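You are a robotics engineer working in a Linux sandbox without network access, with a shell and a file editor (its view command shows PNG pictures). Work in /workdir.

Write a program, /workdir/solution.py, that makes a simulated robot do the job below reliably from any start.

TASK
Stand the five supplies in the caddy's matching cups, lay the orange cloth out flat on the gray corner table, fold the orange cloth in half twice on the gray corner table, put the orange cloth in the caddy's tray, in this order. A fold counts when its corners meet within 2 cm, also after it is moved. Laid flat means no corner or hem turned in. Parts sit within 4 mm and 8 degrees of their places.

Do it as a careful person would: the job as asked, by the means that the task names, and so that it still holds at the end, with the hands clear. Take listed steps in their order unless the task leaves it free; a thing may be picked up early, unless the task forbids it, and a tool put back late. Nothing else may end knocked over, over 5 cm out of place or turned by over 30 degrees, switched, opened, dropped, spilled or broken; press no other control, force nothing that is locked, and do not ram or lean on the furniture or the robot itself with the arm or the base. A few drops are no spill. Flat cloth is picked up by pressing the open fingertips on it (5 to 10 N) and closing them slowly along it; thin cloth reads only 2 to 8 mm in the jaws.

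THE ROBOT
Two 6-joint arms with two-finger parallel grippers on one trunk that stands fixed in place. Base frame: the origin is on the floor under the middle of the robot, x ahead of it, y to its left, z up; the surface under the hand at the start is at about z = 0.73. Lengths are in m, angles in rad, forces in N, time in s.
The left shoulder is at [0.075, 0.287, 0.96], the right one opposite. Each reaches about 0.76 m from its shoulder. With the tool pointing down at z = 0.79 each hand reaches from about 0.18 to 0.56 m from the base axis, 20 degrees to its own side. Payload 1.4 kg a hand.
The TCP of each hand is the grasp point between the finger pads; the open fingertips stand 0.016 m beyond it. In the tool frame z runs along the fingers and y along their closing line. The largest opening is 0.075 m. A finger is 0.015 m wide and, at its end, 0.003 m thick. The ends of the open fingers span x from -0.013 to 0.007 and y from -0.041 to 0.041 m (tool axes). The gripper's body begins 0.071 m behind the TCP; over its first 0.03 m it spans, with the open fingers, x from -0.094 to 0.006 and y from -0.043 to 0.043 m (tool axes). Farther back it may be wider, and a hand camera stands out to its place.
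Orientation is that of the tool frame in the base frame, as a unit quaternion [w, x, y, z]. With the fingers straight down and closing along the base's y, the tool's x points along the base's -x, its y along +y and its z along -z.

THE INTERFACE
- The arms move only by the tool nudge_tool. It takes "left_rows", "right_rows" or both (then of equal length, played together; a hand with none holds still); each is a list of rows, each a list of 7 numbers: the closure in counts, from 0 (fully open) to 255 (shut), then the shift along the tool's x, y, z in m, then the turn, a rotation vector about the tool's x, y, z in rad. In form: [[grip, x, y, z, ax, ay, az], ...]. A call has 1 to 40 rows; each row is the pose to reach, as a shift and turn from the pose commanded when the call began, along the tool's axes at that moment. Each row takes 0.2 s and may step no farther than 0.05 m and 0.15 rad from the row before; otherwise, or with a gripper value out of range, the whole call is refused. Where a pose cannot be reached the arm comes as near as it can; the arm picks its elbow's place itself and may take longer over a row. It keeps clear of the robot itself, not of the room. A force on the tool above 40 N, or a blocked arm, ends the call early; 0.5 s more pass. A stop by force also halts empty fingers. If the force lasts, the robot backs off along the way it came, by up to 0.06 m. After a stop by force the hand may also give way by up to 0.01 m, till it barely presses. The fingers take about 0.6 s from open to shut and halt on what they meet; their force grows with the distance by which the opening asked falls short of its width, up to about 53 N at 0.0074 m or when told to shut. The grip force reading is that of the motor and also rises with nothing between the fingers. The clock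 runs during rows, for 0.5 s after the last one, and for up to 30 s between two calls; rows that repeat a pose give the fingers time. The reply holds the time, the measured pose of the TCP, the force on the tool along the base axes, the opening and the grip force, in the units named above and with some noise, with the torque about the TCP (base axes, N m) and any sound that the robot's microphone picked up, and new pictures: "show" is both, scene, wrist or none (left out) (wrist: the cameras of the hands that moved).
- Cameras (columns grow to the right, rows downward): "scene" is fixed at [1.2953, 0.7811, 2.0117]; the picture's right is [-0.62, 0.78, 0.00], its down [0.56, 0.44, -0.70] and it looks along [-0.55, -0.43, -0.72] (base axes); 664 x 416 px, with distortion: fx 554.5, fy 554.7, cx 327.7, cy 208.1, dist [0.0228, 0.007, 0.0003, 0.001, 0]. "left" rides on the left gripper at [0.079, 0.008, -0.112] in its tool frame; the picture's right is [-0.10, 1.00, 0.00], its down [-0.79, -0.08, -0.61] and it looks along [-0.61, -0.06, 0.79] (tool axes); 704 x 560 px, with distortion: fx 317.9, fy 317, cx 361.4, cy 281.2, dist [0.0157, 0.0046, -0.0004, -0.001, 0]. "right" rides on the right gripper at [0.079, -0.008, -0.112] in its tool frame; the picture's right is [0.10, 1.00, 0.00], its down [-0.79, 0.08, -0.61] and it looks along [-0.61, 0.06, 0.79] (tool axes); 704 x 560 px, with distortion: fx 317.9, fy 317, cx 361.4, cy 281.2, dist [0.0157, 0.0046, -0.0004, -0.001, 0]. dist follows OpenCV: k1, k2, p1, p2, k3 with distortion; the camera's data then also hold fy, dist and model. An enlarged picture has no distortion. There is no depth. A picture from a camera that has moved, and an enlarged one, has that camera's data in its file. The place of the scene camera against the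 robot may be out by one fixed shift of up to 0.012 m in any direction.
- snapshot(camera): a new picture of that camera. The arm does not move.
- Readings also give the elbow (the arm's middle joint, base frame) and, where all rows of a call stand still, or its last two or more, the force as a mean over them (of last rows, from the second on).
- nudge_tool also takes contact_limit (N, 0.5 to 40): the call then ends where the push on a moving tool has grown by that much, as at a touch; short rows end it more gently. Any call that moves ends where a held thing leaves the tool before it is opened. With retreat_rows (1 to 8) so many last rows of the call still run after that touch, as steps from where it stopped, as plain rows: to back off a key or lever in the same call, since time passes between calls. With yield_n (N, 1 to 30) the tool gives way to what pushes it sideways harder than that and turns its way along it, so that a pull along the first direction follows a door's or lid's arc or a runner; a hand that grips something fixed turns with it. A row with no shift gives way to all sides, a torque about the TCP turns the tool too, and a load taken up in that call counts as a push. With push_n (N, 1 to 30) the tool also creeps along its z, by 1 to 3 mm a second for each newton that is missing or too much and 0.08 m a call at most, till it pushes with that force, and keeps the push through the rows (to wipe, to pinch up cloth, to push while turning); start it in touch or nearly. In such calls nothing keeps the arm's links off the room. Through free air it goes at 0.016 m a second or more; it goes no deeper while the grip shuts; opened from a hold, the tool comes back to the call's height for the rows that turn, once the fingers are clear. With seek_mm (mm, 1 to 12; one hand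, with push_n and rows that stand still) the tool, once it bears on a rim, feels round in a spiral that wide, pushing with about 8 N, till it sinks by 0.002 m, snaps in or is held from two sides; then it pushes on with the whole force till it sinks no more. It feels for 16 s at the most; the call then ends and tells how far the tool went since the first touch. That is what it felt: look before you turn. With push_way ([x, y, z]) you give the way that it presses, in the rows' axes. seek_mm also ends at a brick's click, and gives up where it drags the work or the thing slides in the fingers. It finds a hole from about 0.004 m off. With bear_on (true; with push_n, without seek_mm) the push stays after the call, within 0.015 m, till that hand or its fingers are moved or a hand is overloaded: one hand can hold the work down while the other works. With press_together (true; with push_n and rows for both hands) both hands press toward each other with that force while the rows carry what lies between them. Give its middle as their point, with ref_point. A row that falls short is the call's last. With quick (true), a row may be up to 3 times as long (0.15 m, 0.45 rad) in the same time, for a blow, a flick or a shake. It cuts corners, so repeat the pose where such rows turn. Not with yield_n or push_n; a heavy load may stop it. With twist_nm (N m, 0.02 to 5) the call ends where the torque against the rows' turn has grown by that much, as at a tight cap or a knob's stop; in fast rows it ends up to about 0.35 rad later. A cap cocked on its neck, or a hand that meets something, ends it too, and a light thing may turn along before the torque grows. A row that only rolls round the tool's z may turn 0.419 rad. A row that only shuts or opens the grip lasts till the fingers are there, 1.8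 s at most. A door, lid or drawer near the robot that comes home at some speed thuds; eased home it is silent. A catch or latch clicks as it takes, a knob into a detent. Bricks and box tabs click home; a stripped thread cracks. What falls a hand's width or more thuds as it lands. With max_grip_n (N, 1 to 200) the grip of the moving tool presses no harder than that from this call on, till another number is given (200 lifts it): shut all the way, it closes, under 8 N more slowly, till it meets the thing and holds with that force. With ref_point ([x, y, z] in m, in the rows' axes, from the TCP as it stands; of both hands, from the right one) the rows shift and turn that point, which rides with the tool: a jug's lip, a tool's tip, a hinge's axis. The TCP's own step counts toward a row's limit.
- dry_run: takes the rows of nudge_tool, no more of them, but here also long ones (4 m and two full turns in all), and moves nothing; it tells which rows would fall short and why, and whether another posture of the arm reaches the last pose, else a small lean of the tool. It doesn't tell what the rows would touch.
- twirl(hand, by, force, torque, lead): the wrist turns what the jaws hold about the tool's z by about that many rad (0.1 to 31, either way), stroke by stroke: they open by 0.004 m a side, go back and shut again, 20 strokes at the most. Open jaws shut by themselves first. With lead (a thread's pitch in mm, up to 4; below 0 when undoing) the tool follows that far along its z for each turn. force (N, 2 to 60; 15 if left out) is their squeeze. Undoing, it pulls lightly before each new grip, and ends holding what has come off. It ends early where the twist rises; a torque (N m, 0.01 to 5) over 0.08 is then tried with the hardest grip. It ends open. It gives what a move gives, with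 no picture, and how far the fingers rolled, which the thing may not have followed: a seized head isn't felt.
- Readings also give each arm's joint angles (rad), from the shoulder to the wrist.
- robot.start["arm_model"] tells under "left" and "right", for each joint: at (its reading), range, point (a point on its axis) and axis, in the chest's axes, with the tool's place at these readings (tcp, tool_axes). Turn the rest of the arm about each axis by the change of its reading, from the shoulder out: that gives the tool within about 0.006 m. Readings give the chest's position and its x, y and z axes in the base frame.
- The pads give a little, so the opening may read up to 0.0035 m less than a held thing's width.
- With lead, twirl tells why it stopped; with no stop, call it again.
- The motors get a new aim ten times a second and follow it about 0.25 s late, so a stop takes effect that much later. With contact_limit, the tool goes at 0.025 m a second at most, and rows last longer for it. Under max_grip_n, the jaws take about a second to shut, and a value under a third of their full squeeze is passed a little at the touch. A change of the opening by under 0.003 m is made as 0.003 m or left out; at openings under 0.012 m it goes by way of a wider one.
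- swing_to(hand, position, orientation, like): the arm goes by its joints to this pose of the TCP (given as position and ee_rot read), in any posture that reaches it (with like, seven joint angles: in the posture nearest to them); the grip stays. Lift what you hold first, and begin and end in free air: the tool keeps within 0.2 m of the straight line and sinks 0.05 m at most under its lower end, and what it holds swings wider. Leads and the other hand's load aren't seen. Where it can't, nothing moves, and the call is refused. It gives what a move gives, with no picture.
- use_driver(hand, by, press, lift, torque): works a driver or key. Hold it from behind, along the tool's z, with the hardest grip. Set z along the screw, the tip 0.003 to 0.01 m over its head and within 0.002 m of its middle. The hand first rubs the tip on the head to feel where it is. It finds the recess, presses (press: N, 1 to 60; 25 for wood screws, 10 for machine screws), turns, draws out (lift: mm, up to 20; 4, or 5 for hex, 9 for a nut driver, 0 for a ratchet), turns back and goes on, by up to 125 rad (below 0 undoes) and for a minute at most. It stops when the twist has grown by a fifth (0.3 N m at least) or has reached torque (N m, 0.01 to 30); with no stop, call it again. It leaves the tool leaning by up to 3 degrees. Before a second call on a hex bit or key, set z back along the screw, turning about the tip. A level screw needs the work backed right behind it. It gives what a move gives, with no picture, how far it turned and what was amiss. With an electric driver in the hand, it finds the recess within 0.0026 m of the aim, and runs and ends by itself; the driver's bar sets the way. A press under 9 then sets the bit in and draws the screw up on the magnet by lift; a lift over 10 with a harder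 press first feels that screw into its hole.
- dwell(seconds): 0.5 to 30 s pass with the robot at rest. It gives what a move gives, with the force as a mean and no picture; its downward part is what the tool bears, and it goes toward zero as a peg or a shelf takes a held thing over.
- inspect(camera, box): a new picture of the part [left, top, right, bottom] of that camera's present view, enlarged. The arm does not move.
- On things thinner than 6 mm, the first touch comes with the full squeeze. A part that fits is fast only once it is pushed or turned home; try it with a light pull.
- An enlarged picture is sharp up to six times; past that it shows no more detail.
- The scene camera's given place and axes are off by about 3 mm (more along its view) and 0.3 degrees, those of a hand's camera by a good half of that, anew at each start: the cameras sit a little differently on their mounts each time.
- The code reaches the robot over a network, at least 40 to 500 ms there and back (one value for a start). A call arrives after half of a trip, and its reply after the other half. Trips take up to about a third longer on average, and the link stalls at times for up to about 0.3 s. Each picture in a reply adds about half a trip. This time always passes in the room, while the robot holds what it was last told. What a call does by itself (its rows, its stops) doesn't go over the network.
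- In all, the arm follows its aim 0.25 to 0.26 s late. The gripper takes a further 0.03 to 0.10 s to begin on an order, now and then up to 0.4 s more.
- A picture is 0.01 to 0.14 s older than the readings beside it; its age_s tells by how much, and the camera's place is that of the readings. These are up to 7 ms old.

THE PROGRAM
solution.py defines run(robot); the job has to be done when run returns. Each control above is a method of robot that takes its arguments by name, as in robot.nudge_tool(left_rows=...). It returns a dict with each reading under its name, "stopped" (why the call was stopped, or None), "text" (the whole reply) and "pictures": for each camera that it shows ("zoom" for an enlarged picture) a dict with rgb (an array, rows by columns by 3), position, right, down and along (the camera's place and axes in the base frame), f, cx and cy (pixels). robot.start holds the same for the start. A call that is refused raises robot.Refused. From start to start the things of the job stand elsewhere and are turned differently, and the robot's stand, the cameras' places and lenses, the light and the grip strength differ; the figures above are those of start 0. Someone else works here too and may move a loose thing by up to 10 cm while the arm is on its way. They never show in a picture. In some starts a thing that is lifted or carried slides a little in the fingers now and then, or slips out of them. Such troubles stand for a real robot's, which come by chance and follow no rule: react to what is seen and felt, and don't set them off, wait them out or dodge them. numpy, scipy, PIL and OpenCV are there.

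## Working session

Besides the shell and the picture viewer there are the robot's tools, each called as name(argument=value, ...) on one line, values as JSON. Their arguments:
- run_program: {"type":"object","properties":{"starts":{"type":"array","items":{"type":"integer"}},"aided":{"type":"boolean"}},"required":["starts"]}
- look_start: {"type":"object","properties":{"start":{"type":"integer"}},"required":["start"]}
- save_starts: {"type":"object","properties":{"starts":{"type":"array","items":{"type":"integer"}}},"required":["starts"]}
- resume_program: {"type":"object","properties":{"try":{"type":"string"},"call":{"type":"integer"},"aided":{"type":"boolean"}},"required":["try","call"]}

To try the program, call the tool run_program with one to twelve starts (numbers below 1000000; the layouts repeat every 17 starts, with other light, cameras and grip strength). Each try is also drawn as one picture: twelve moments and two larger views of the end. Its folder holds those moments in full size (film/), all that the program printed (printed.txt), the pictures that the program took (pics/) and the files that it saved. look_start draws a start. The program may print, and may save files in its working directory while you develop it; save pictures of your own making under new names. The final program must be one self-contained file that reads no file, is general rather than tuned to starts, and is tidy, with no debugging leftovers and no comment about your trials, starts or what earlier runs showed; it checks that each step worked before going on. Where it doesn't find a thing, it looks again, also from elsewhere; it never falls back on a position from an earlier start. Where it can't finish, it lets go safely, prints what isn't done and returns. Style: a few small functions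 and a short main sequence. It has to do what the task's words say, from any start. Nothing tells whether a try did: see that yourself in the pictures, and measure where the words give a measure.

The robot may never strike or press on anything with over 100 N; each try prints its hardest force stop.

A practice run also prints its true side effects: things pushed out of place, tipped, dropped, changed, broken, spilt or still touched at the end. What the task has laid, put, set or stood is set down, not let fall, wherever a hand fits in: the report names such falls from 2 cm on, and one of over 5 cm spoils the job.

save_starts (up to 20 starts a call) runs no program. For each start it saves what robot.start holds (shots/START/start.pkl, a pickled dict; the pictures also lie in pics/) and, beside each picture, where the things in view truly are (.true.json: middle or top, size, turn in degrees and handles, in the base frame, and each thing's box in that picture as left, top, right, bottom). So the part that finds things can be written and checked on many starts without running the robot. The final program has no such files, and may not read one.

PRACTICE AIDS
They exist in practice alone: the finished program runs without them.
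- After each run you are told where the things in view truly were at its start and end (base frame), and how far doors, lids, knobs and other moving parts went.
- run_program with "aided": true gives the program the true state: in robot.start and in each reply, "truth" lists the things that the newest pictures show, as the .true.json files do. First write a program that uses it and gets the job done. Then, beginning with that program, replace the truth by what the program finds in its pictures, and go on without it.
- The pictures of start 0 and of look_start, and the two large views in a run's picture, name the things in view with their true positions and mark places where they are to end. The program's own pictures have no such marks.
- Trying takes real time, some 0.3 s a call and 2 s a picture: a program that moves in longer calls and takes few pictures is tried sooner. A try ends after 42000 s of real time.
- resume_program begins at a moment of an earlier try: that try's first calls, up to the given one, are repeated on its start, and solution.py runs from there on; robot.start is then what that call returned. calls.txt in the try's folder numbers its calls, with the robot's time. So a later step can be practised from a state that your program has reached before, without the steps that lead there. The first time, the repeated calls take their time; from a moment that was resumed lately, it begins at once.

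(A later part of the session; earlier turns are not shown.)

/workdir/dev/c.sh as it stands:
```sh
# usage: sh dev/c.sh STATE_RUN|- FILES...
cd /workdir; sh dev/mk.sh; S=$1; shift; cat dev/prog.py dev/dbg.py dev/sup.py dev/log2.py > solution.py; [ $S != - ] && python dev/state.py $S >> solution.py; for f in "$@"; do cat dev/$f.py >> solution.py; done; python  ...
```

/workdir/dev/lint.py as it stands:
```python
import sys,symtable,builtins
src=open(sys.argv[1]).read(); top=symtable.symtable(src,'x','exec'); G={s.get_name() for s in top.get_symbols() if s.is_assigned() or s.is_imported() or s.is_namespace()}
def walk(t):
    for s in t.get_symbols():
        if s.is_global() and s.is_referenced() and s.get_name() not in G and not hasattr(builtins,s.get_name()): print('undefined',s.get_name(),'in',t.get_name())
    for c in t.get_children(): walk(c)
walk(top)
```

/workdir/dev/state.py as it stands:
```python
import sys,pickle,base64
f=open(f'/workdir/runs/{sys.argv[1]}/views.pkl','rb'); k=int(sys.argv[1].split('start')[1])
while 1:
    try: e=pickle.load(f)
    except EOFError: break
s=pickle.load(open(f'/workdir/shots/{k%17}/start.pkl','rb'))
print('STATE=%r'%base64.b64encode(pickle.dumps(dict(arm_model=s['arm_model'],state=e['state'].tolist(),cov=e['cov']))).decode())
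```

```bash
cd /workdir && cat src/f_touch.py src/g_fold.py src/h_main.py
```

```text
# ---------------------------------------------------------------- sliding, pinching and clamping the cloth

HELD, PRESSING = .001, .03  # the least opening with cloth in the jaws, and the opening for pressing on it


def fingertip(pose):
    return pose[0] + pose[1] @ [np.clip(-.05 * pose[1][2, 0] - .004, -.013, .005), 0, FINGERTIP]


def tip_at(point, axes, height=0.):
    """The pose that has the fingertips so far above this point of the table."""
    return level(point, TABLE + height) - fingertip((0, axes)), axes


def workable(room, arm, pose, margin):
    """Whether the arm reaches the pose, clear of the things on the table and of the robot's own platform."""
    x, _, z = (pose[0] + np.array([CAMERA, [0, 0, -.15]]) @ pose[1].T).T
    return ((x > .202) | (z > .9)).all() and room.gap(pose, TABLE - .007) > .01 and arm.reaches(pose, margin)


def stance(room, arm, point, heading, tilt, height=0., twists=(.45,)):
    """The workable pose with the fingertips over the point, with as little more twist and tilt as may be."""
    options = sorted(itertools.product(np.arange(-8, 9) * .15, np.arange(0, .86 + 1.5 * height - tilt, .07)),
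                     key=lambda option: abs(option[0]) + .8 * option[1])
    for twist in twists:
        for swing, more in options:
            pose = tip_at(point, hand_axes(heading + swing, tilt + more), height)
            if abs(swing) < twist + .01 and workable(room, arm, pose, .1):
                return pose
    raise Failed('the cloth is out of reach')


def press_on(rig, arm, pose, force):
    """Presses the open fingertips on the cloth at this pose. Returns the options that keep up the push in a move."""
    arm.opening = PRESSING
    rig.move({arm: arm.route(raised(pose, .025), TABLE + .13)}, step=.04)
    rig.settle({arm: raised(pose, .01)}, .004, 2)
    rig.move({arm: [pose]}, step=.004)
    pressing = dict(push_n=force, push_way=(-UP @ arm.pose[1]).tolist())
    rig.play({arm: [arm.reading] * 4}, **pressing)
    return pressing


def slide_path(rig, cloth, middle, yaw):
    """The left hand's poses that drag the cloth to this place, from a spot where friction also turns it aright."""
    arm, room, shift, spin = rig.left, Room(rig, PRESSING), level(middle - cloth.middle, 0), yaw - cloth.yaw
    pull, offsets = turn(-spin / 2 * UP) @ unit(shift), cloth.inner - cloth.middle
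    aside = np.clip(norm(cloth.points - cloth.middle).mean() ** 2 * spin / norm(shift), -.1, .1)
    for less, lead in (1, .07), (1, 0), (.6, 0), (.3, -.05), (0, .1):
        offset = offsets[np.argmin(abs(offsets @ np.cross(pull, UP) - less * aside) + .3 * abs(offsets @ pull - lead))]
        heading, path = heading_of(cloth.middle + offset + shift / 2 - arm.shoulder) - spin / 2, []
        with contextlib.suppress(Failed):
            for share in np.linspace(0, 1 + .008 / norm(shift), 5):
                chord = share * np.sinc(share * spin / 2 / np.pi) / np.sinc(spin / 2 / np.pi) * turn((share - 1) * spin / 2 * UP) @ shift
                path.append(stance(room, arm, cloth.middle + chord + turn(share * spin * UP) @ offset, heading + share * spin, 0))
            return path
    raise Failed('the cloth is out of reach')


def slide(rig, middle, yaw):
    """Drags the cloth to this place under the left hand's fingertips, and looks where it has come to lie."""
    arm, path = rig.left, slide_path(rig, rig.cloth, middle, yaw)
    pressing = press_on(rig, arm, path[0], 5)
    rig.move({arm: [raised(pose, fingertip(arm.pose)[2] - TABLE) for pose in path[1:]]}, step=.012, **pressing)
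    rig.move({arm: [raised(arm.pose, .03), arm.leaned(raised(arm.pose, .1))]}, step=.02)
    see_cloth(rig, middle)


def swivel(rig, pivot, yaw):
    """Turns the cloth about a point so far from its middle by pulling at the other side, which keeps the layers together."""
    cloth = rig.cloth
    slide(rig, cloth.middle + pivot - turn((yaw - cloth.yaw) * UP) @ pivot, yaw)


def bring(rig, middle, yaw, within):
    """Slides the cloth till it lies within so much of this place, along x and y."""
    for _ in range(3):
        off, askew = abs(rig.cloth.middle - middle)[:2], abs(rig.cloth.yaw - yaw)
        if (off > within).any() or askew > .22 and norm(off) > .01:
            slide(rig, middle, yaw)


def pinch(rig, arm, spot, axes, opening, force):
    """Presses the open fingertips on the spot and closes them slowly along the cloth."""
    arm.opening = opening
    rig.move({arm: [tip_at(spot, axes, height) for height in (.035, .018)]}, step=.02)
    rig.settle({arm: tip_at(spot, axes, .014)}, .0025)
    rig.settle({arm: tip_at(spot, axes, .008)}, .002, 2)
    rig.move({arm: [tip_at(spot, axes)]}, step=.004)
    for _ in range(3):
        rig.press([arm], force)
        if not rig.set_fingers([arm], 0, max_grip_n=25)['stopped']:
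            rig.press([arm], -force)
            break
        arm.opening = max(arm.width - .004, 0)
    squeeze(rig, arm)


def squeeze(rig, arm):
    rig.set_fingers([arm], 0, 2, max_grip_n=200)
    if arm.width < HELD:
        raise Failed('the fingers missed the cloth')


class Jaw:
    """A hand used like tongs, with the finger on this side of the tool's y axis (1 or -1) underneath the cloth."""
    SLOPE = .45

    def __init__(self, rig, arm, side, firmness=.3):
        self.rig, self.arm, self.side = rig, arm, side
        self.options = sorted(itertools.product(np.arange(-13, 14) * .07, (0, .15, .3, -.2), (0, -.1, .1, -.2, .2, .3)),
                              key=lambda o: abs(o[0]) + firmness * (abs(o[1]) + abs(o[2])))

    def finger(self, opening):
        return np.array([.005, self.side * (max(opening, .003) / 2 + .003), FINGERTIP])

    @property
    def tip(self):
        return self.arm.pose[0] + self.arm.pose[1] @ self.finger(self.arm.width)

    def at(self, point, height, axes):
        """The pose with the lower fingertip so far above the point."""
        return level(point, TABLE + height) - axes @ self.finger(self.arm.opening), axes

    def axes(self, heading, slope, swing=0., roll=0.):
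        """The jaws' plane falls by `slope` toward `heading`; the fingers are swung within it and rolled about themselves."""
        plane_axes = turn(heading * UP) @ turn([0, slope, 0]) @ turn(self.side * swing * UP)
        return plane_axes @ [[0, 0, 1], [-self.side, 0, 0], [0, -self.side, 0]] @ turn(roll * UP)

    def pose(self, point, height, heading, slope, swing=0., roll=0.):
        """The workable pose there that is nearest to the one asked for."""
        room = Room(self.rig, self.arm.opening + .005)
        for steeper, less, aside in self.options:
            pose = self.at(point, height, self.axes(heading + aside, slope + steeper, swing * (1 - less), roll))
            if min(slope, .5) <= slope + steeper <= max(slope, 1.65) and workable(room, self.arm, pose, .05):
                return pose
        raise Failed('the cloth is out of reach')

    def move(self, poses, step):
        self.rig.move({self.arm: poses}, step=step)

    def track(self, opening, rows, rise=0.):
        """The readings that keep the lower fingertip in place, or let it rise, while the fingers go to the opening."""
        tip, axes = self.tip, self.arm.pose[1]
        steps = np.linspace((self.arm.width, 0), (opening, rise), rows + 1)[1:]
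        return self.arm.readings_for([(tip + up * UP - axes @ self.finger(width), axes) for width, up in steps])

    def open(self, opening, rows, rise=0.):
        self.rig.play({self.arm: self.track(opening, rows, rise)}, opening)

    def shut(self, rise):
        self.rig.play({self.arm: self.track(.016, 5, rise)}, .016)
        self.rig.set_fingers([self.arm], 0, max_grip_n=25)
        squeeze(self.rig, self.arm)


def scoop(jaw, nose, heading, depth, spot):
    """Clamps a folded edge: the lower fingertip waits on the table before the edge's `nose`, and the left hand,
    pressing on `spot`, slides the cloth `depth` far up the finger, which points toward `heading`."""
    rig, right, left, ahead = jaw.rig, jaw.arm, jaw.rig.left, way(heading)
    right.opening = .05
    waiting = jaw.pose(nose - .015 * ahead, 0, min(heading, 1.4) if jaw.side > 0 else heading, jaw.SLOPE)
    pushing = stance(Room(rig, .05), left, spot, heading + np.pi, .5, .002, (.3, .75))
    jaw.move(right.route(raised(waiting, .05), TABLE + .17), .045)
    rig.settle({right: raised(waiting, .014)}, .003, 3)
    jaw.move([waiting], .004)
    rig.press([right], 2)
    pressing = press_on(rig, left, pushing, 4)
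    goal = fingertip(left.pose) @ ahead - gap_before(rig.look(right), jaw.tip, ahead, jaw.side) - depth
    for _ in range(3):
        short = fingertip(left.pose) @ ahead - goal
        if short > .003:
            rig.move({left: [(left.pose[0] - (short + .005) * ahead, left.pose[1])]}, step=.005, **pressing)
    rig.press([right], -2)
    jaw.shut(.006)
    rig.move({left: [raised(left.pose, .02), (left.pose[0] + .03 * ahead + .05 * UP, left.pose[1])]}, step=.02)


def set_free(rig):
    """Lowers whatever the hands hold till it rests, lets go and takes them away."""
    holding_arms = [arm for arm in rig.arms if arm.opening == 0 and arm.width > HELD]
    if holding_arms:
        rig.move({arm: [arm.leaned(tip_at(fingertip(arm.pose), arm.pose[1], .02))] for arm in holding_arms}, step=.01, contact_limit=12)
    for arm in holding_arms:
        rig.set_fingers([arm], min(arm.width + .025, FULL_OPENING), 3)
    rig.move({arm: [arm.leaned((arm.pose[0] - .04 * arm.pose[1][:, 2], arm.pose[1]))] for arm in rig.arms}, step=.01)
    park(rig, *rig.arms)


# ---------------------------------------------------------------- folding the cloth and putting it away

AHEAD, ASIDE = way(0), way(np.pi / 2)
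TRAY = np.array([0, -.035, 0])


def folding_place(rig):
    """Where the flat cloth lies for the first fold: well on the table and just clear of the caddy."""
    origin, axes = rig.caddy
    caddy_left = (origin + box((-PLATE[0], PLATE[0]), (-PLATE[1], PLATE[1]), [0]) @ axes.T)[:, 1].max()
    return np.array([.4, max(caddy_left + .195, .22), TABLE])


def move_together(jaws, stops, step):
    jaws[0].rig.move({jaw.arm: list(poses) for jaw, poses in zip(jaws, zip(*stops))}, step=step)


class FirstFold:
    """Both hands pinch up the ends of the middle line, let the halves hang, and trail them down toward the robot."""
    TILT, HANG = .3, .178
    TRAIL = (.166, .158), (.108, .125), (.063, .075), (.018, .028), (0, .01)  # the fingertips' distance from the end, and height

    def __init__(self, rig):
        self.rig, self.jaws = rig, [Jaw(rig, arm, 1, 3) for arm in (rig.right, rig.left)]
        self.end = folding_place(rig) + [-.015, .005, 0]

    def __call__(self):
        bring(self.rig, folding_place(self.rig), -.15, .03)
        park(self.rig, self.rig.left)
        self.take()
        self.lay()
        self.let_go()

    def take(self):
        """One hand pinches after the other, so that the second finds the pleat that the first has raised."""
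        rig, cloth, room = self.rig, self.rig.cloth, Room(self.rig, .05)
        hems, aside, grips, hovers = cloth.corners[[[0, 1], [3, 2]]], np.cross(UP, cloth.ahead), [], []
        for jaw, hem, out in zip(self.jaws, hems, (-aside, aside)):
            over = lambda point, height: stance(room, jaw.arm, point, heading_of(aside), self.TILT, height, (0, .15, .45, 1.2))
            spot, jaw.arm.opening = hem.mean(0) - .018 * out, .04
            grips.append(over(spot, 0)[1])
            hovers.append([over(spot - .08 * grips[-1][:, 2], height) for height in (.19, .07)])
        move_together(self.jaws, zip(*hovers), .04)
        hems[1] += np.outer([.012, -.012], cloth.ahead)  # the first pinch draws these corners in
        self.pleat(rig.right, hems[0], -aside, grips[0], .04, 8)
        self.pleat(rig.left, hems[1], aside, grips[1], .046, 6)
        self.swings = [np.arcsin(-axes[2, 0]) for axes in grips]

    def pleat(self, arm, hem, out, axes, opening, force):
        """Pinches just inside the middle of the hem; a pleat that comes out lopsided is spread and pinched anew."""
        rig, along, lead = self.rig, unit(hem[1] - hem[0]), .0005
        for _ in range(3):
            middle = hem_middle(rig.look(arm), hem, out)
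            pinch(rig, arm, middle + lead * along - .018 * out, axes, opening, force)
            ends = hem_ends(rig.look(arm), middle + np.outer([-.135, .135], along), out)
            lopsided = 0 if ends is None else np.diff(norm((ends - fingertip(arm.pose))[:, :2]))[0]
            if abs(lopsided) < .011:
                return
            rig.press([arm], force)
            rig.set_fingers([arm], opening, 8)
            rig.move({arm: [raised(arm.pose, .02), arm.leaned(tip_at(middle - .04 * axes[:, 2], axes, .07))]}, step=.02)
            lead += .003 * np.sign(lopsided)
        raise Failed('the cloth was not pinched at its middle')

    def lay(self):
        right, left = (fingertip(jaw.arm.pose) for jaw in self.jaws)
        middle, yaw, half = (right + left) / 2, heading_of(left - right) - np.pi / 2, norm((left - right)[:2]) / 2 - .0005
        start = self.end + self.HANG * AHEAD

        def poses(point, height, heading, slope):
            return [jaw.pose(point + sign * half * way(heading + np.pi / 2), height, heading, slope, swing)
                    for jaw, sign, swing in zip(self.jaws, (-1, 1), self.swings)]

        lifting = [poses(middle, .09, yaw, 1.48)]
        lifting += [poses(middle + t * (start - middle), self.HANG, (1 - t) * yaw, 1.31 - .35 * t) for t in (0, .33, .67, 1, 1)]
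        laying = [poses(self.end + left * AHEAD, height, 0, min(.7 + 2 * left, .96)) for left, height in self.TRAIL]
        move_together(self.jaws, lifting, .025)
        move_together(self.jaws, laying, .015)
        self.rig.settle({jaw.arm: pose for jaw, pose in zip(self.jaws, poses(self.end, .004, 0, .7))}, .004, 1)

    def let_go(self):
        rig, tips = self.rig, [jaw.tip for jaw in self.jaws]
        rig.play({jaw.arm: jaw.track(.024, 3) for jaw in self.jaws}, .024)
        rig.move({jaw.arm: [jaw.arm.leaned(jaw.at(tip - .025 * AHEAD, tip[2] - TABLE + .0075, jaw.arm.pose[1]))]
                  for jaw, tip in zip(self.jaws, tips)}, step=.005)
        rig.move({arm: [arm.leaned((arm.pose[0] + up * UP, turn(pitch * ASIDE) @ arm.pose[1])) for up, pitch in ((.02, 0), (.11, .3))]
                  for arm in rig.arms}, step=.03)
        park(rig, *rig.arms)


class SecondFold:
    """The strip is laid lengthwise with its folded edge on the right. The right hand lifts its near end by that edge,
    the left one slips a finger under the end and clamps it by the hems, and both turn it over onto the far end."""
    PLACE, INSET, DEPTH, OVERHANG = np.array([.535, .29, TABLE]), .03, .033, .022
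    SWING, PITCH, LANE, LEAD, BITE, LOW, TAUT = .38, 1.69, .3, .018, .01, .025, .005
    LANDING = np.array([.004, .005, 0])  # how much farther than it lies in the jaws the corner falls from the fingertip

    def __init__(self, rig):
        self.rig, self.jaws = rig, [Jaw(rig, rig.right, 1), Jaw(rig, rig.left, -1)]
        self.right, self.left = self.jaws

    def __call__(self):
        self.line_up()
        strip = self.rig.cloth
        self.yaw = heading_of(strip.ahead)
        nose = strip.corners[0] + self.INSET * strip.ahead
        scoop(self.right, nose, self.yaw + np.pi / 2, self.BITE, nose + .008 * strip.ahead + .11 * np.cross(UP, strip.ahead))
        self.clamp()
        self.turn_over()
        self.let_go()

    def line_up(self):
        """Turns the strip by pulling its left end toward the robot, then shifts it."""
        strip = self.rig.cloth
        if strip.size[0] < strip.size[1]:
            swivel(self.rig, -.079 * way(strip.yaw + np.pi / 2), 1.5)
        bring(self.rig, self.PLACE, 0, (.02, .025))
        if not self.rig.cloth.folded(1) or self.rig.cloth.size[0] < self.rig.cloth.size[1]:
            raise Failed('the strip did not turn')
        park(self.rig, self.rig.left)

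    def clamp(self):
        rig, right, left, ahead, aside = self.rig, self.right, self.left, way(self.yaw), way(self.yaw + np.pi / 2)
        lifted = right.pose(right.tip - .006 * aside, .05, 1.4, .6, roll=.15)
        right.move([lifted], .01)
        rig.settle({rig.right: lifted}, .003, 2)
        rig.left.opening, held = .065, right.tip
        left.move([left.pose(held - .06 * ahead + .1 * aside, .1, self.yaw, 1.22, .7),
                   left.pose(held - .065 * ahead + .06 * aside, .04, self.yaw, .84, .7)], .04)
        corner = corner_in(rig.look(rig.left), held - .045 * ahead + .11 * aside, aside - ahead)
        if corner is None:
            raise Failed('the near corner was not seen')
        self.yaw = heading_of(corner - held) - np.pi / 2 - np.arcsin(self.INSET / norm((corner - held)[:2]))
        ahead, aside = way(self.yaw), way(self.yaw + np.pi / 2)
        gate = held - self.INSET * ahead + .029 * aside
        under = lambda point, swing, height=.009: left.pose(point, height, self.yaw, .7, swing)
        left.move([under(gate - .015 * ahead, .79, .022)], .015)
        rig.settle({rig.left: under(gate - .015 * ahead, .79)})
        left.move([under(gate + (self.DEPTH - .004) * ahead, .79)], .006)
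        for overhang, swing in (.055, .5), (self.OVERHANG, self.SWING):
            seen = corner_in(rig.look(rig.left), corner, aside - ahead)
            corner = corner if seen is None else seen
            pose = under(corner + self.DEPTH * ahead - overhang * aside, swing)
            left.move([pose], .008)
        rig.settle({rig.left: pose}, .004, 1)
        self.flap = np.array([(left.tip - corner) @ ahead, (corner - left.tip) @ aside, 0])
        left.shut(.012)
        self.span = (right.tip - left.tip) @ turn(self.yaw * UP)

    def poses(self, point, height, pitch, roll, slope, yaw=0., floor=.022):
        """Both hands' poses with the left fingertip over the point and the end of the strip rolled over so far."""
        offset = self.span[0] * (np.cos(roll) * way(yaw) - np.sin(roll) * UP) + self.LEAD * roll / np.pi * way(yaw)
        offset -= np.sqrt((norm(self.span) + self.TAUT) ** 2 - offset @ offset) * way(yaw + np.pi / 2)
        return (self.right.pose(point + offset, max(height + offset[2], floor), 1.4, slope, roll=roll),
                self.left.pose(point, height, yaw, pitch, self.SWING))

    def aim(self):
        """Where the left fingertip belongs, by the far corner as it now lies."""
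        seen = corner_in(self.rig.look(self.rig.left), self.far, AHEAD + ASIDE)
        self.far = self.far if seen is None else seen
        return self.far - self.flap - self.LANDING

    def turn_over(self):
        """Draws the strip toward the robot, which straightens it and brings its far end in reach, then folds it over."""
        lane = lambda x: np.array([x, self.LANE, TABLE])
        drawn = self.poses(lane(.25), .085, 1.43, 1.05, .44)
        move_together(self.jaws, [self.poses(self.left.tip - .02 * AHEAD, .06, .96, .44, .58, self.yaw),
                                  self.poses(lane(.31), .08, 1.22, .79, .49), drawn, drawn,
                                  self.poses(lane(.315), .1, 1.57, 1.66, .44)], .02)
        self.far = lane(.49) + self.flap[1] * ASIDE
        end = self.aim()
        move_together(self.jaws, [self.poses(end - .07 * AHEAD, .085, self.PITCH, 2.36, .56),
                                  self.poses(end - .03 * AHEAD, .05, self.PITCH, 2.88, .73)], .015)
        down = self.poses(self.aim(), self.LOW, self.PITCH, np.pi, .84, floor=.035)
        move_together(self.jaws, [down], .01)
        self.rig.settle({jaw.arm: pose for jaw, pose in zip(self.jaws, down)}, .004, 2)

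    def let_go(self):
        """The right hand slips out first; the left one then sets its corner on the far one and lets it fall forward."""
        rig, right, left = self.rig, self.rig.right, self.rig.left
        Jaw(rig, right, -1).open(.022, 3)
        rig.move({right: [(right.pose[0] - .04 * right.pose[1][:, 2], right.pose[1])]}, step=.007)
        rig.move({right: [right.leaned(raised(right.pose, .1))]}, step=.04)
        for _ in range(3):
            off = level(self.aim() - self.left.tip, 0)
            if norm(off) < .003:
                break
            self.left.move([(left.pose[0] + off, left.pose[1])], .01)
        self.left.open(.06, 6, .008)
        self.left.move([raised(left.pose, .03), left.leaned(raised(left.pose, .1))], .02)
        park(rig, *rig.arms)


class Stowing:
    """The right hand clamps the packet by its right edge and trails it low over the tray's left wall."""
    PLACE, YAW, DEPTH, HEIGHT = np.array([.375, .285, TABLE]), -.42, .01, .05

    def __init__(self, rig):
        self.rig, self.jaw = rig, Jaw(rig, rig.right, -1)

    def __call__(self):
        bring(self.rig, self.PLACE, self.YAW, .03)
        park(self.rig, self.rig.left)
        packet = self.rig.cloth
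        heading, aside = heading_of(packet.ahead) + np.pi / 2, np.cross(UP, packet.ahead)
        across = packet.points[abs((packet.points - packet.middle) @ packet.ahead) < .02] @ aside
        half = packet.middle @ aside - across.min()
        scoop(self.jaw, packet.middle - .009 * packet.ahead - half * aside, heading, self.DEPTH, packet.middle + .035 * aside)
        park(self.rig, self.rig.left)
        self.carry(heading, half)
        self.let_go()

    def carry(self, heading, half):
        jaw, (origin, axes), start = self.jaw, self.rig.caddy, self.jaw.tip
        self.back = -axes[:, 0]
        end, final = origin + axes @ (TRAY + [half - self.DEPTH - .005, -.014, 0]), heading_of(self.back)
        at = lambda back, height, slope: jaw.pose(end + back * self.back, height, final, slope)
        halfway = jaw.pose((start + end + .19 * self.back) / 2, self.HEIGHT, (heading + final) / 2, .75)
        paths = ([jaw.pose(start, self.HEIGHT, heading, .65)], [halfway, at(.19, self.HEIGHT, .85)], [at(.09, self.HEIGHT, .9)],
                 [at(.03, .035, 1), at(0, .014, 1.05)])
        for path, step in zip(paths, (.012, .02, .015, .012)):
            jaw.move(path, step)
            self.rig.settle({jaw.arm: path[-1]}, .005, 1)

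    def let_go(self):
        jaw, tip, axes = self.jaw, self.jaw.tip, self.jaw.arm.pose[1]
        out = lambda back, up: jaw.at(tip - back * self.back, tip[2] - TABLE + up, axes)
        jaw.open(.04, 4)
        jaw.move([out(.025, .006), out(.045, .018)], .006)
        jaw.move([out(.05, .04), jaw.arm.leaned(out(.05, .15))], .02)


def lay_flat(rig):
    """Draws the cloth wholly onto the table."""
    see_cloth(rig, (.5, .33))
    slide(rig, folding_place(rig), -.15)
    if not rig.cloth.folded(0):
        raise Failed('the cloth does not lie flat')


def fold(rig, how, times):
    """Makes one fold, and tries again as long as the cloth has kept its shape."""
    for _ in range(3):
        try:
            how(rig)()
        except Failed:
            set_free(rig)
        if see_cloth(rig, rig.cloth.middle).folded(times):
            return
        if not rig.cloth.folded(times - 1):
            break
    raise Failed('the fold did not come out right')


def fold_once(rig):
    fold(rig, FirstFold, 1)


def fold_again(rig):
    fold(rig, SecondFold, 2)


def put_in_tray(rig):
    swivel(rig, -.068 * way(rig.cloth.yaw + .2), Stowing.YAW + np.pi / 2)
    for _ in range(3):
        view_caddy(rig)
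        try:
            Stowing(rig)()
        except Failed:
            set_free(rig)
        packet, (origin, axes) = Outline(view_caddy(rig), TABLE + FLOOR + .01), rig.caddy
        off = abs((packet.middle - origin) @ axes - TRAY)[:2].max() if packet.found else np.inf
        if off < .04:
            return
        park(rig, rig.right)
        if off < .2 or not see_cloth(rig, rig.cloth.middle).folded(2):
            break
    raise Failed('the cloth does not lie in the tray')


# ---------------------------------------------------------------- the job

def find_caddy(rig):
    rig.set_fingers(rig.arms, 0)
    park(rig, *rig.arms)
    for arm in rig.arms:
        calibrate(rig, arm)
        park(rig, arm)


def run(robot):
    rig = Rig(robot)
    steps = [find_caddy, stand_supplies, lay_flat, fold_once, fold_again, put_in_tray]
    try:
        while steps:
            steps[0](rig)
            steps.pop(0)
        park(rig, *rig.arms)
    except (Failed, robot.Refused) as trouble:
        print('Stopped:', trouble)
        with contextlib.suppress(robot.Refused):
            set_free(rig)
    undone = [f'stand the {s.name} in its cup' for s in rig.supplies if not s.done] + [step.__name__.replace('_', ' ') for step in steps]
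    print('Not done: ' + ', '.join(undone) if undone else 'Done.')
```

```bash
cd /workdir && sh dev/c.sh - exp29 && tail -5 solution.py && cat dev/log2.py | head -120
```

```text
undefined STATE in resumed
around(FirstFold,'let_go',_laid)
around(None,'gap_before',after=lambda r,*a:log('  gap',mm(r)))
stand_supplies=skip_supplies; DBG['cap']=520
_v=START//17
Jaw.SLOPE,SecondFold.BITE=((.45,.004),(.45,.01),(.45,.016),(.68,.008))[_v%4]; Stowing.DEPTH=SecondFold.BITE; SecondFold.TAUT=(.002,.006,.01)[_v%3]
import sys
def corners(rig,name,c,rad=.15):
    t=tr(zoom(rig,c,rad,name),'orange cloth'); DBG['C']=np.array(t['own_corners']) if t else DBG.get('C',np.zeros((4,3))); DBG['top']=t and mm(t['top_z']-TABLE); return DBG['C']
def truth():
    t=tr(DBG['r'],'orange cloth'); return np.array(t['own_corners']) if t else None
def spread(C): return '=%d/%d'%tuple(1e3*max(norm((a-b)[:n]) for a in C for b in C) for n in(3,2))
def show(rig,name,c,rad=.125):
    C=corners(rig,name,c,rad); m=level(C.mean(0),TABLE); log(name,spread(C),[mm(C[i]-m) for i in(3,0,1,2)],'top',DBG['top']); return C
def around(owner,name,before=None,after=None):
    f=getattr(owner,name) if owner else globals()[name]
    def g(*a,**k):
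        before and before(*a,**k)
        try: r=f(*a,**k)
        except Failed as e:
            if DBG.get('e') is not e: log('FAILED in',name,e)
            DBG['e']=e; raise
        after and after(r,*a,**k); return r
    g.__name__=name; setattr(owner,name,g) if owner else globals().__setitem__(name,g)
def _seen(c,rig,p):
    C=truth(); o=''
    if C is not None: o=spread(C) if c.size.max()<.22 else [mm((C[i]-C[j])[:2]) for i,j in((1,2),(0,3))] if c.size.min()<.22 else ''
    log('see',mm(c.size),'a%.0f'%(c.area*1e3),mm(c.middle[:2]),'%.0f'%np.degrees(c.yaw),[n for n in(0,1,2) if c.folded(n)],o)
around(None,'see_cloth',after=_seen)
_mv=Rig.move
def _m(s,paths,*a,**k):
    st=_mv(s,paths,*a,**k)
    if st and (st!='fell short' or sys._getframe(1).f_code.co_name!='slide'): log('MOVE',''.join(a.side[0] for a in paths),st[:80])
    return st
Rig.move=_m
_jp=Jaw.pose
def _p(s,point,height,heading,slope,swing=0.,roll=0.):
    r=_jp(s,point,height,heading,slope,swing,roll); want=turn(heading*UP)@turn([0,slope,0])@turn(s.side*swing*UP)@[[0,0,1],[-s.side,0,0],[0,-s.side,0]]@turn(roll*UP); d=norm(turn_of(want.T@r[1]))
    if d>.02: DBG.setdefault('alt',[]).append(s.arm.side[0]+'%.0f'%np.degrees(d))
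    return r
Jaw.pose=_p
alt=lambda:' '.join(DBG.pop('alt',[]))
W=lambda rig:m1([a.width for a in (rig.right,rig.left)])
def near_pair(C,p): return C[np.argsort(norm(C-p))[:2]]
around(None,'slide'); around(None,'pinch'); around(FirstFold,'take',after=lambda r,s:log(' took',W(s.rig),mm(s.swings)))
around(FirstFold,'lay',after=lambda r,s:log(' laid',W(s.rig),alt()))
def _s0(jaw,nose,heading,*a): DBG['scoop']=nose,turn((heading-np.pi/2)*UP); DBG['C0']=corners(jaw.rig,'scoop0',nose+[0,.06,0],.15)
def _s1(r,jaw,nose,heading,*a):
    R=DBG['scoop'][1]; C=corners(jaw.rig,'scoop',nose+[0,.03,0],.1); log(' scoop',W(jaw.rig)[0],'tip',mm((jaw.tip-level(nose,TABLE))@R),'moved',[mm((c-b)@R)[:2] for c,b in zip(C,DBG['C0'])],alt())
around(None,'scoop',_s0,_s1)
def _shut0(s,rise):
    if s.arm.side=='left':
        s.rig.look(s.arm); s.rig.look(s.rig.right); C=corners(s.rig,'traced',s.tip,.1); log(' traced tip',mm(s.tip-[0,0,TABLE]),round(s.arm.push),'A',[mm(a-s.tip) for a in near_pair(C,s.tip)])
    else: s.rig.look(s.arm); s.rig.look(s.rig.left)
around(Jaw,'shut',_shut0)
def _clamp(r,s):
    s.rig.look(s.rig.left); C=corners(s.rig,'clamped',s.left.tip,.1); log(' clamped',W(s.rig),'yaw %.0f'%np.degrees(s.yaw),'flap',mm(s.flap[:2]),'span',mm(s.span),'A',[mm((a-s.left.tip)@turn(s.yaw*UP)) for a in near_pair(C,s.left.tip)],alt())
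around(SecondFold,'clamp',after=_clamp); around(SecondFold,'line_up')
_ci=corner_in
def corner_in(view,near,outward):
    r=_ci(view,near,outward); C=truth()
    if C is not None:
        P=near_pair(C,near if r is None else r); t=P[np.argmax(P@outward)]; DBG.setdefault('ci',[]).append(None if r is None else mm((r-t)[:2]))
    return r
def _aim(r,s):
    C=truth(); C=DBG['C'] if C is None else C; tip=s.left.tip; o=np.argsort(C[:,2])
    log('  aim far',mm(s.far[:2]),'go',mm((r-tip)[:2]),'h',mm(tip[2]-TABLE),'T',[mm(t-tip) for t in C[o[2:]]],'ci',DBG.pop('ci',''),W(s.rig),alt())
around(SecondFold,'aim',after=_aim)
def _down(s): s.rig.look(s.rig.right); corners(s.rig,'down',s.far-[.05,.05,0],.11)
around(SecondFold,'let_go',_down,lambda r,s:show(s.rig,'fold2',s.far-[.07,.07,0])); around(SecondFold,'turn_over')
def _open0(s,opening,rows,*a):
    if s.arm.side=='left':
        C=corners(s.rig,'opening',s.tip,.1); o=np.argsort(C[:,2]); DBG['tip']=s.tip; log('  opening h',mm(s.tip[2]-TABLE),'B',[mm((b-s.tip)[:2]) for b in C[o[:2]]],'T',[mm(t-s.tip) for t in C[o[2:]]])
def _open1(r,s,opening,rows,*a):
    s.rig.look(s.arm)
    if s.arm.side=='left': C=corners(s.rig,'opened',s.tip,.1); log('  opened',[mm(C[i]-level(DBG['tip'],TABLE)) for i in(3,0,1,2)])
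around(Jaw,'open',_open0,_open1)
def _carry(r,s,*a): s.rig.look(s.rig.right); show(s.rig,'in',s.jaw.tip); log('  ',W(s.rig)[0],alt())
around(Stowing,'carry',after=_carry)
around(None,'swivel',after=lambda r,rig,p,y:y<1.4 and show(rig,'turned',rig.cloth.middle) is None)
def _tray(r,s):
    o,a=s.rig.caddy; C=show(s.rig,'tray',o+a@TRAY); log(' K',mm((C.mean(0)-o)@a-TRAY))
around(Stowing,'let_go',after=_tray)
for _n in 'lay_flat','fold_once','fold_again','put_in_tray': around(None,_n,after=lambda r,rig,n=_n:log('OK',n))
around(None,'set_free',lambda rig:log('SET FREE',W(rig)))
def skip_supplies(rig):
    for s in rig.supplies: s.done=True
def resumed(robot):
    import base64
    d=pickle.loads(base64.b64decode(STATE)); r=robot.start; DBG['r']=r; robot.start=dict(r,arm_model=d['arm_model']); robot.start.pop('pictures',None)
    rig=Rig(robot); rig.state[:]=d['state']; rig.cov=d['cov']; skip_supplies(rig)
    for a in rig.arms: a.opening=a.width
    return rig
_run=run
def run(robot):
    try: _run(robot)
    except TimeUp: print('time up')

_he=hem_ends
def hem_ends(view,ends,out):
    r=_he(view,ends,out)
    if r is None: log('  no hem ends',view.arm.side)
    elif view.arm.width<.01: log('  pinched',view.arm.side[0],mm(norm((r-fingertip(view.pose))[:,:2])),m1((fingertip(view.pose)-DBG['mid'])@unit(r[1]-r[0])))
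    return r
around(None,'hem_middle',after=lambda r,*a:DBG.update(mid=r))
def _laid(s):
    s.rig.look(s.rig.left); C=corners(s.rig,'laid',s.end+[.07,0,0],.2); log(' held',[mm((C[i]-C[j])[:2]) for i,j in((1,2),(0,3))])
around(FirstFold,'let_go',_laid)
around(None,'gap_before',after=lambda r,*a:log('  gap',mm(r)))
```

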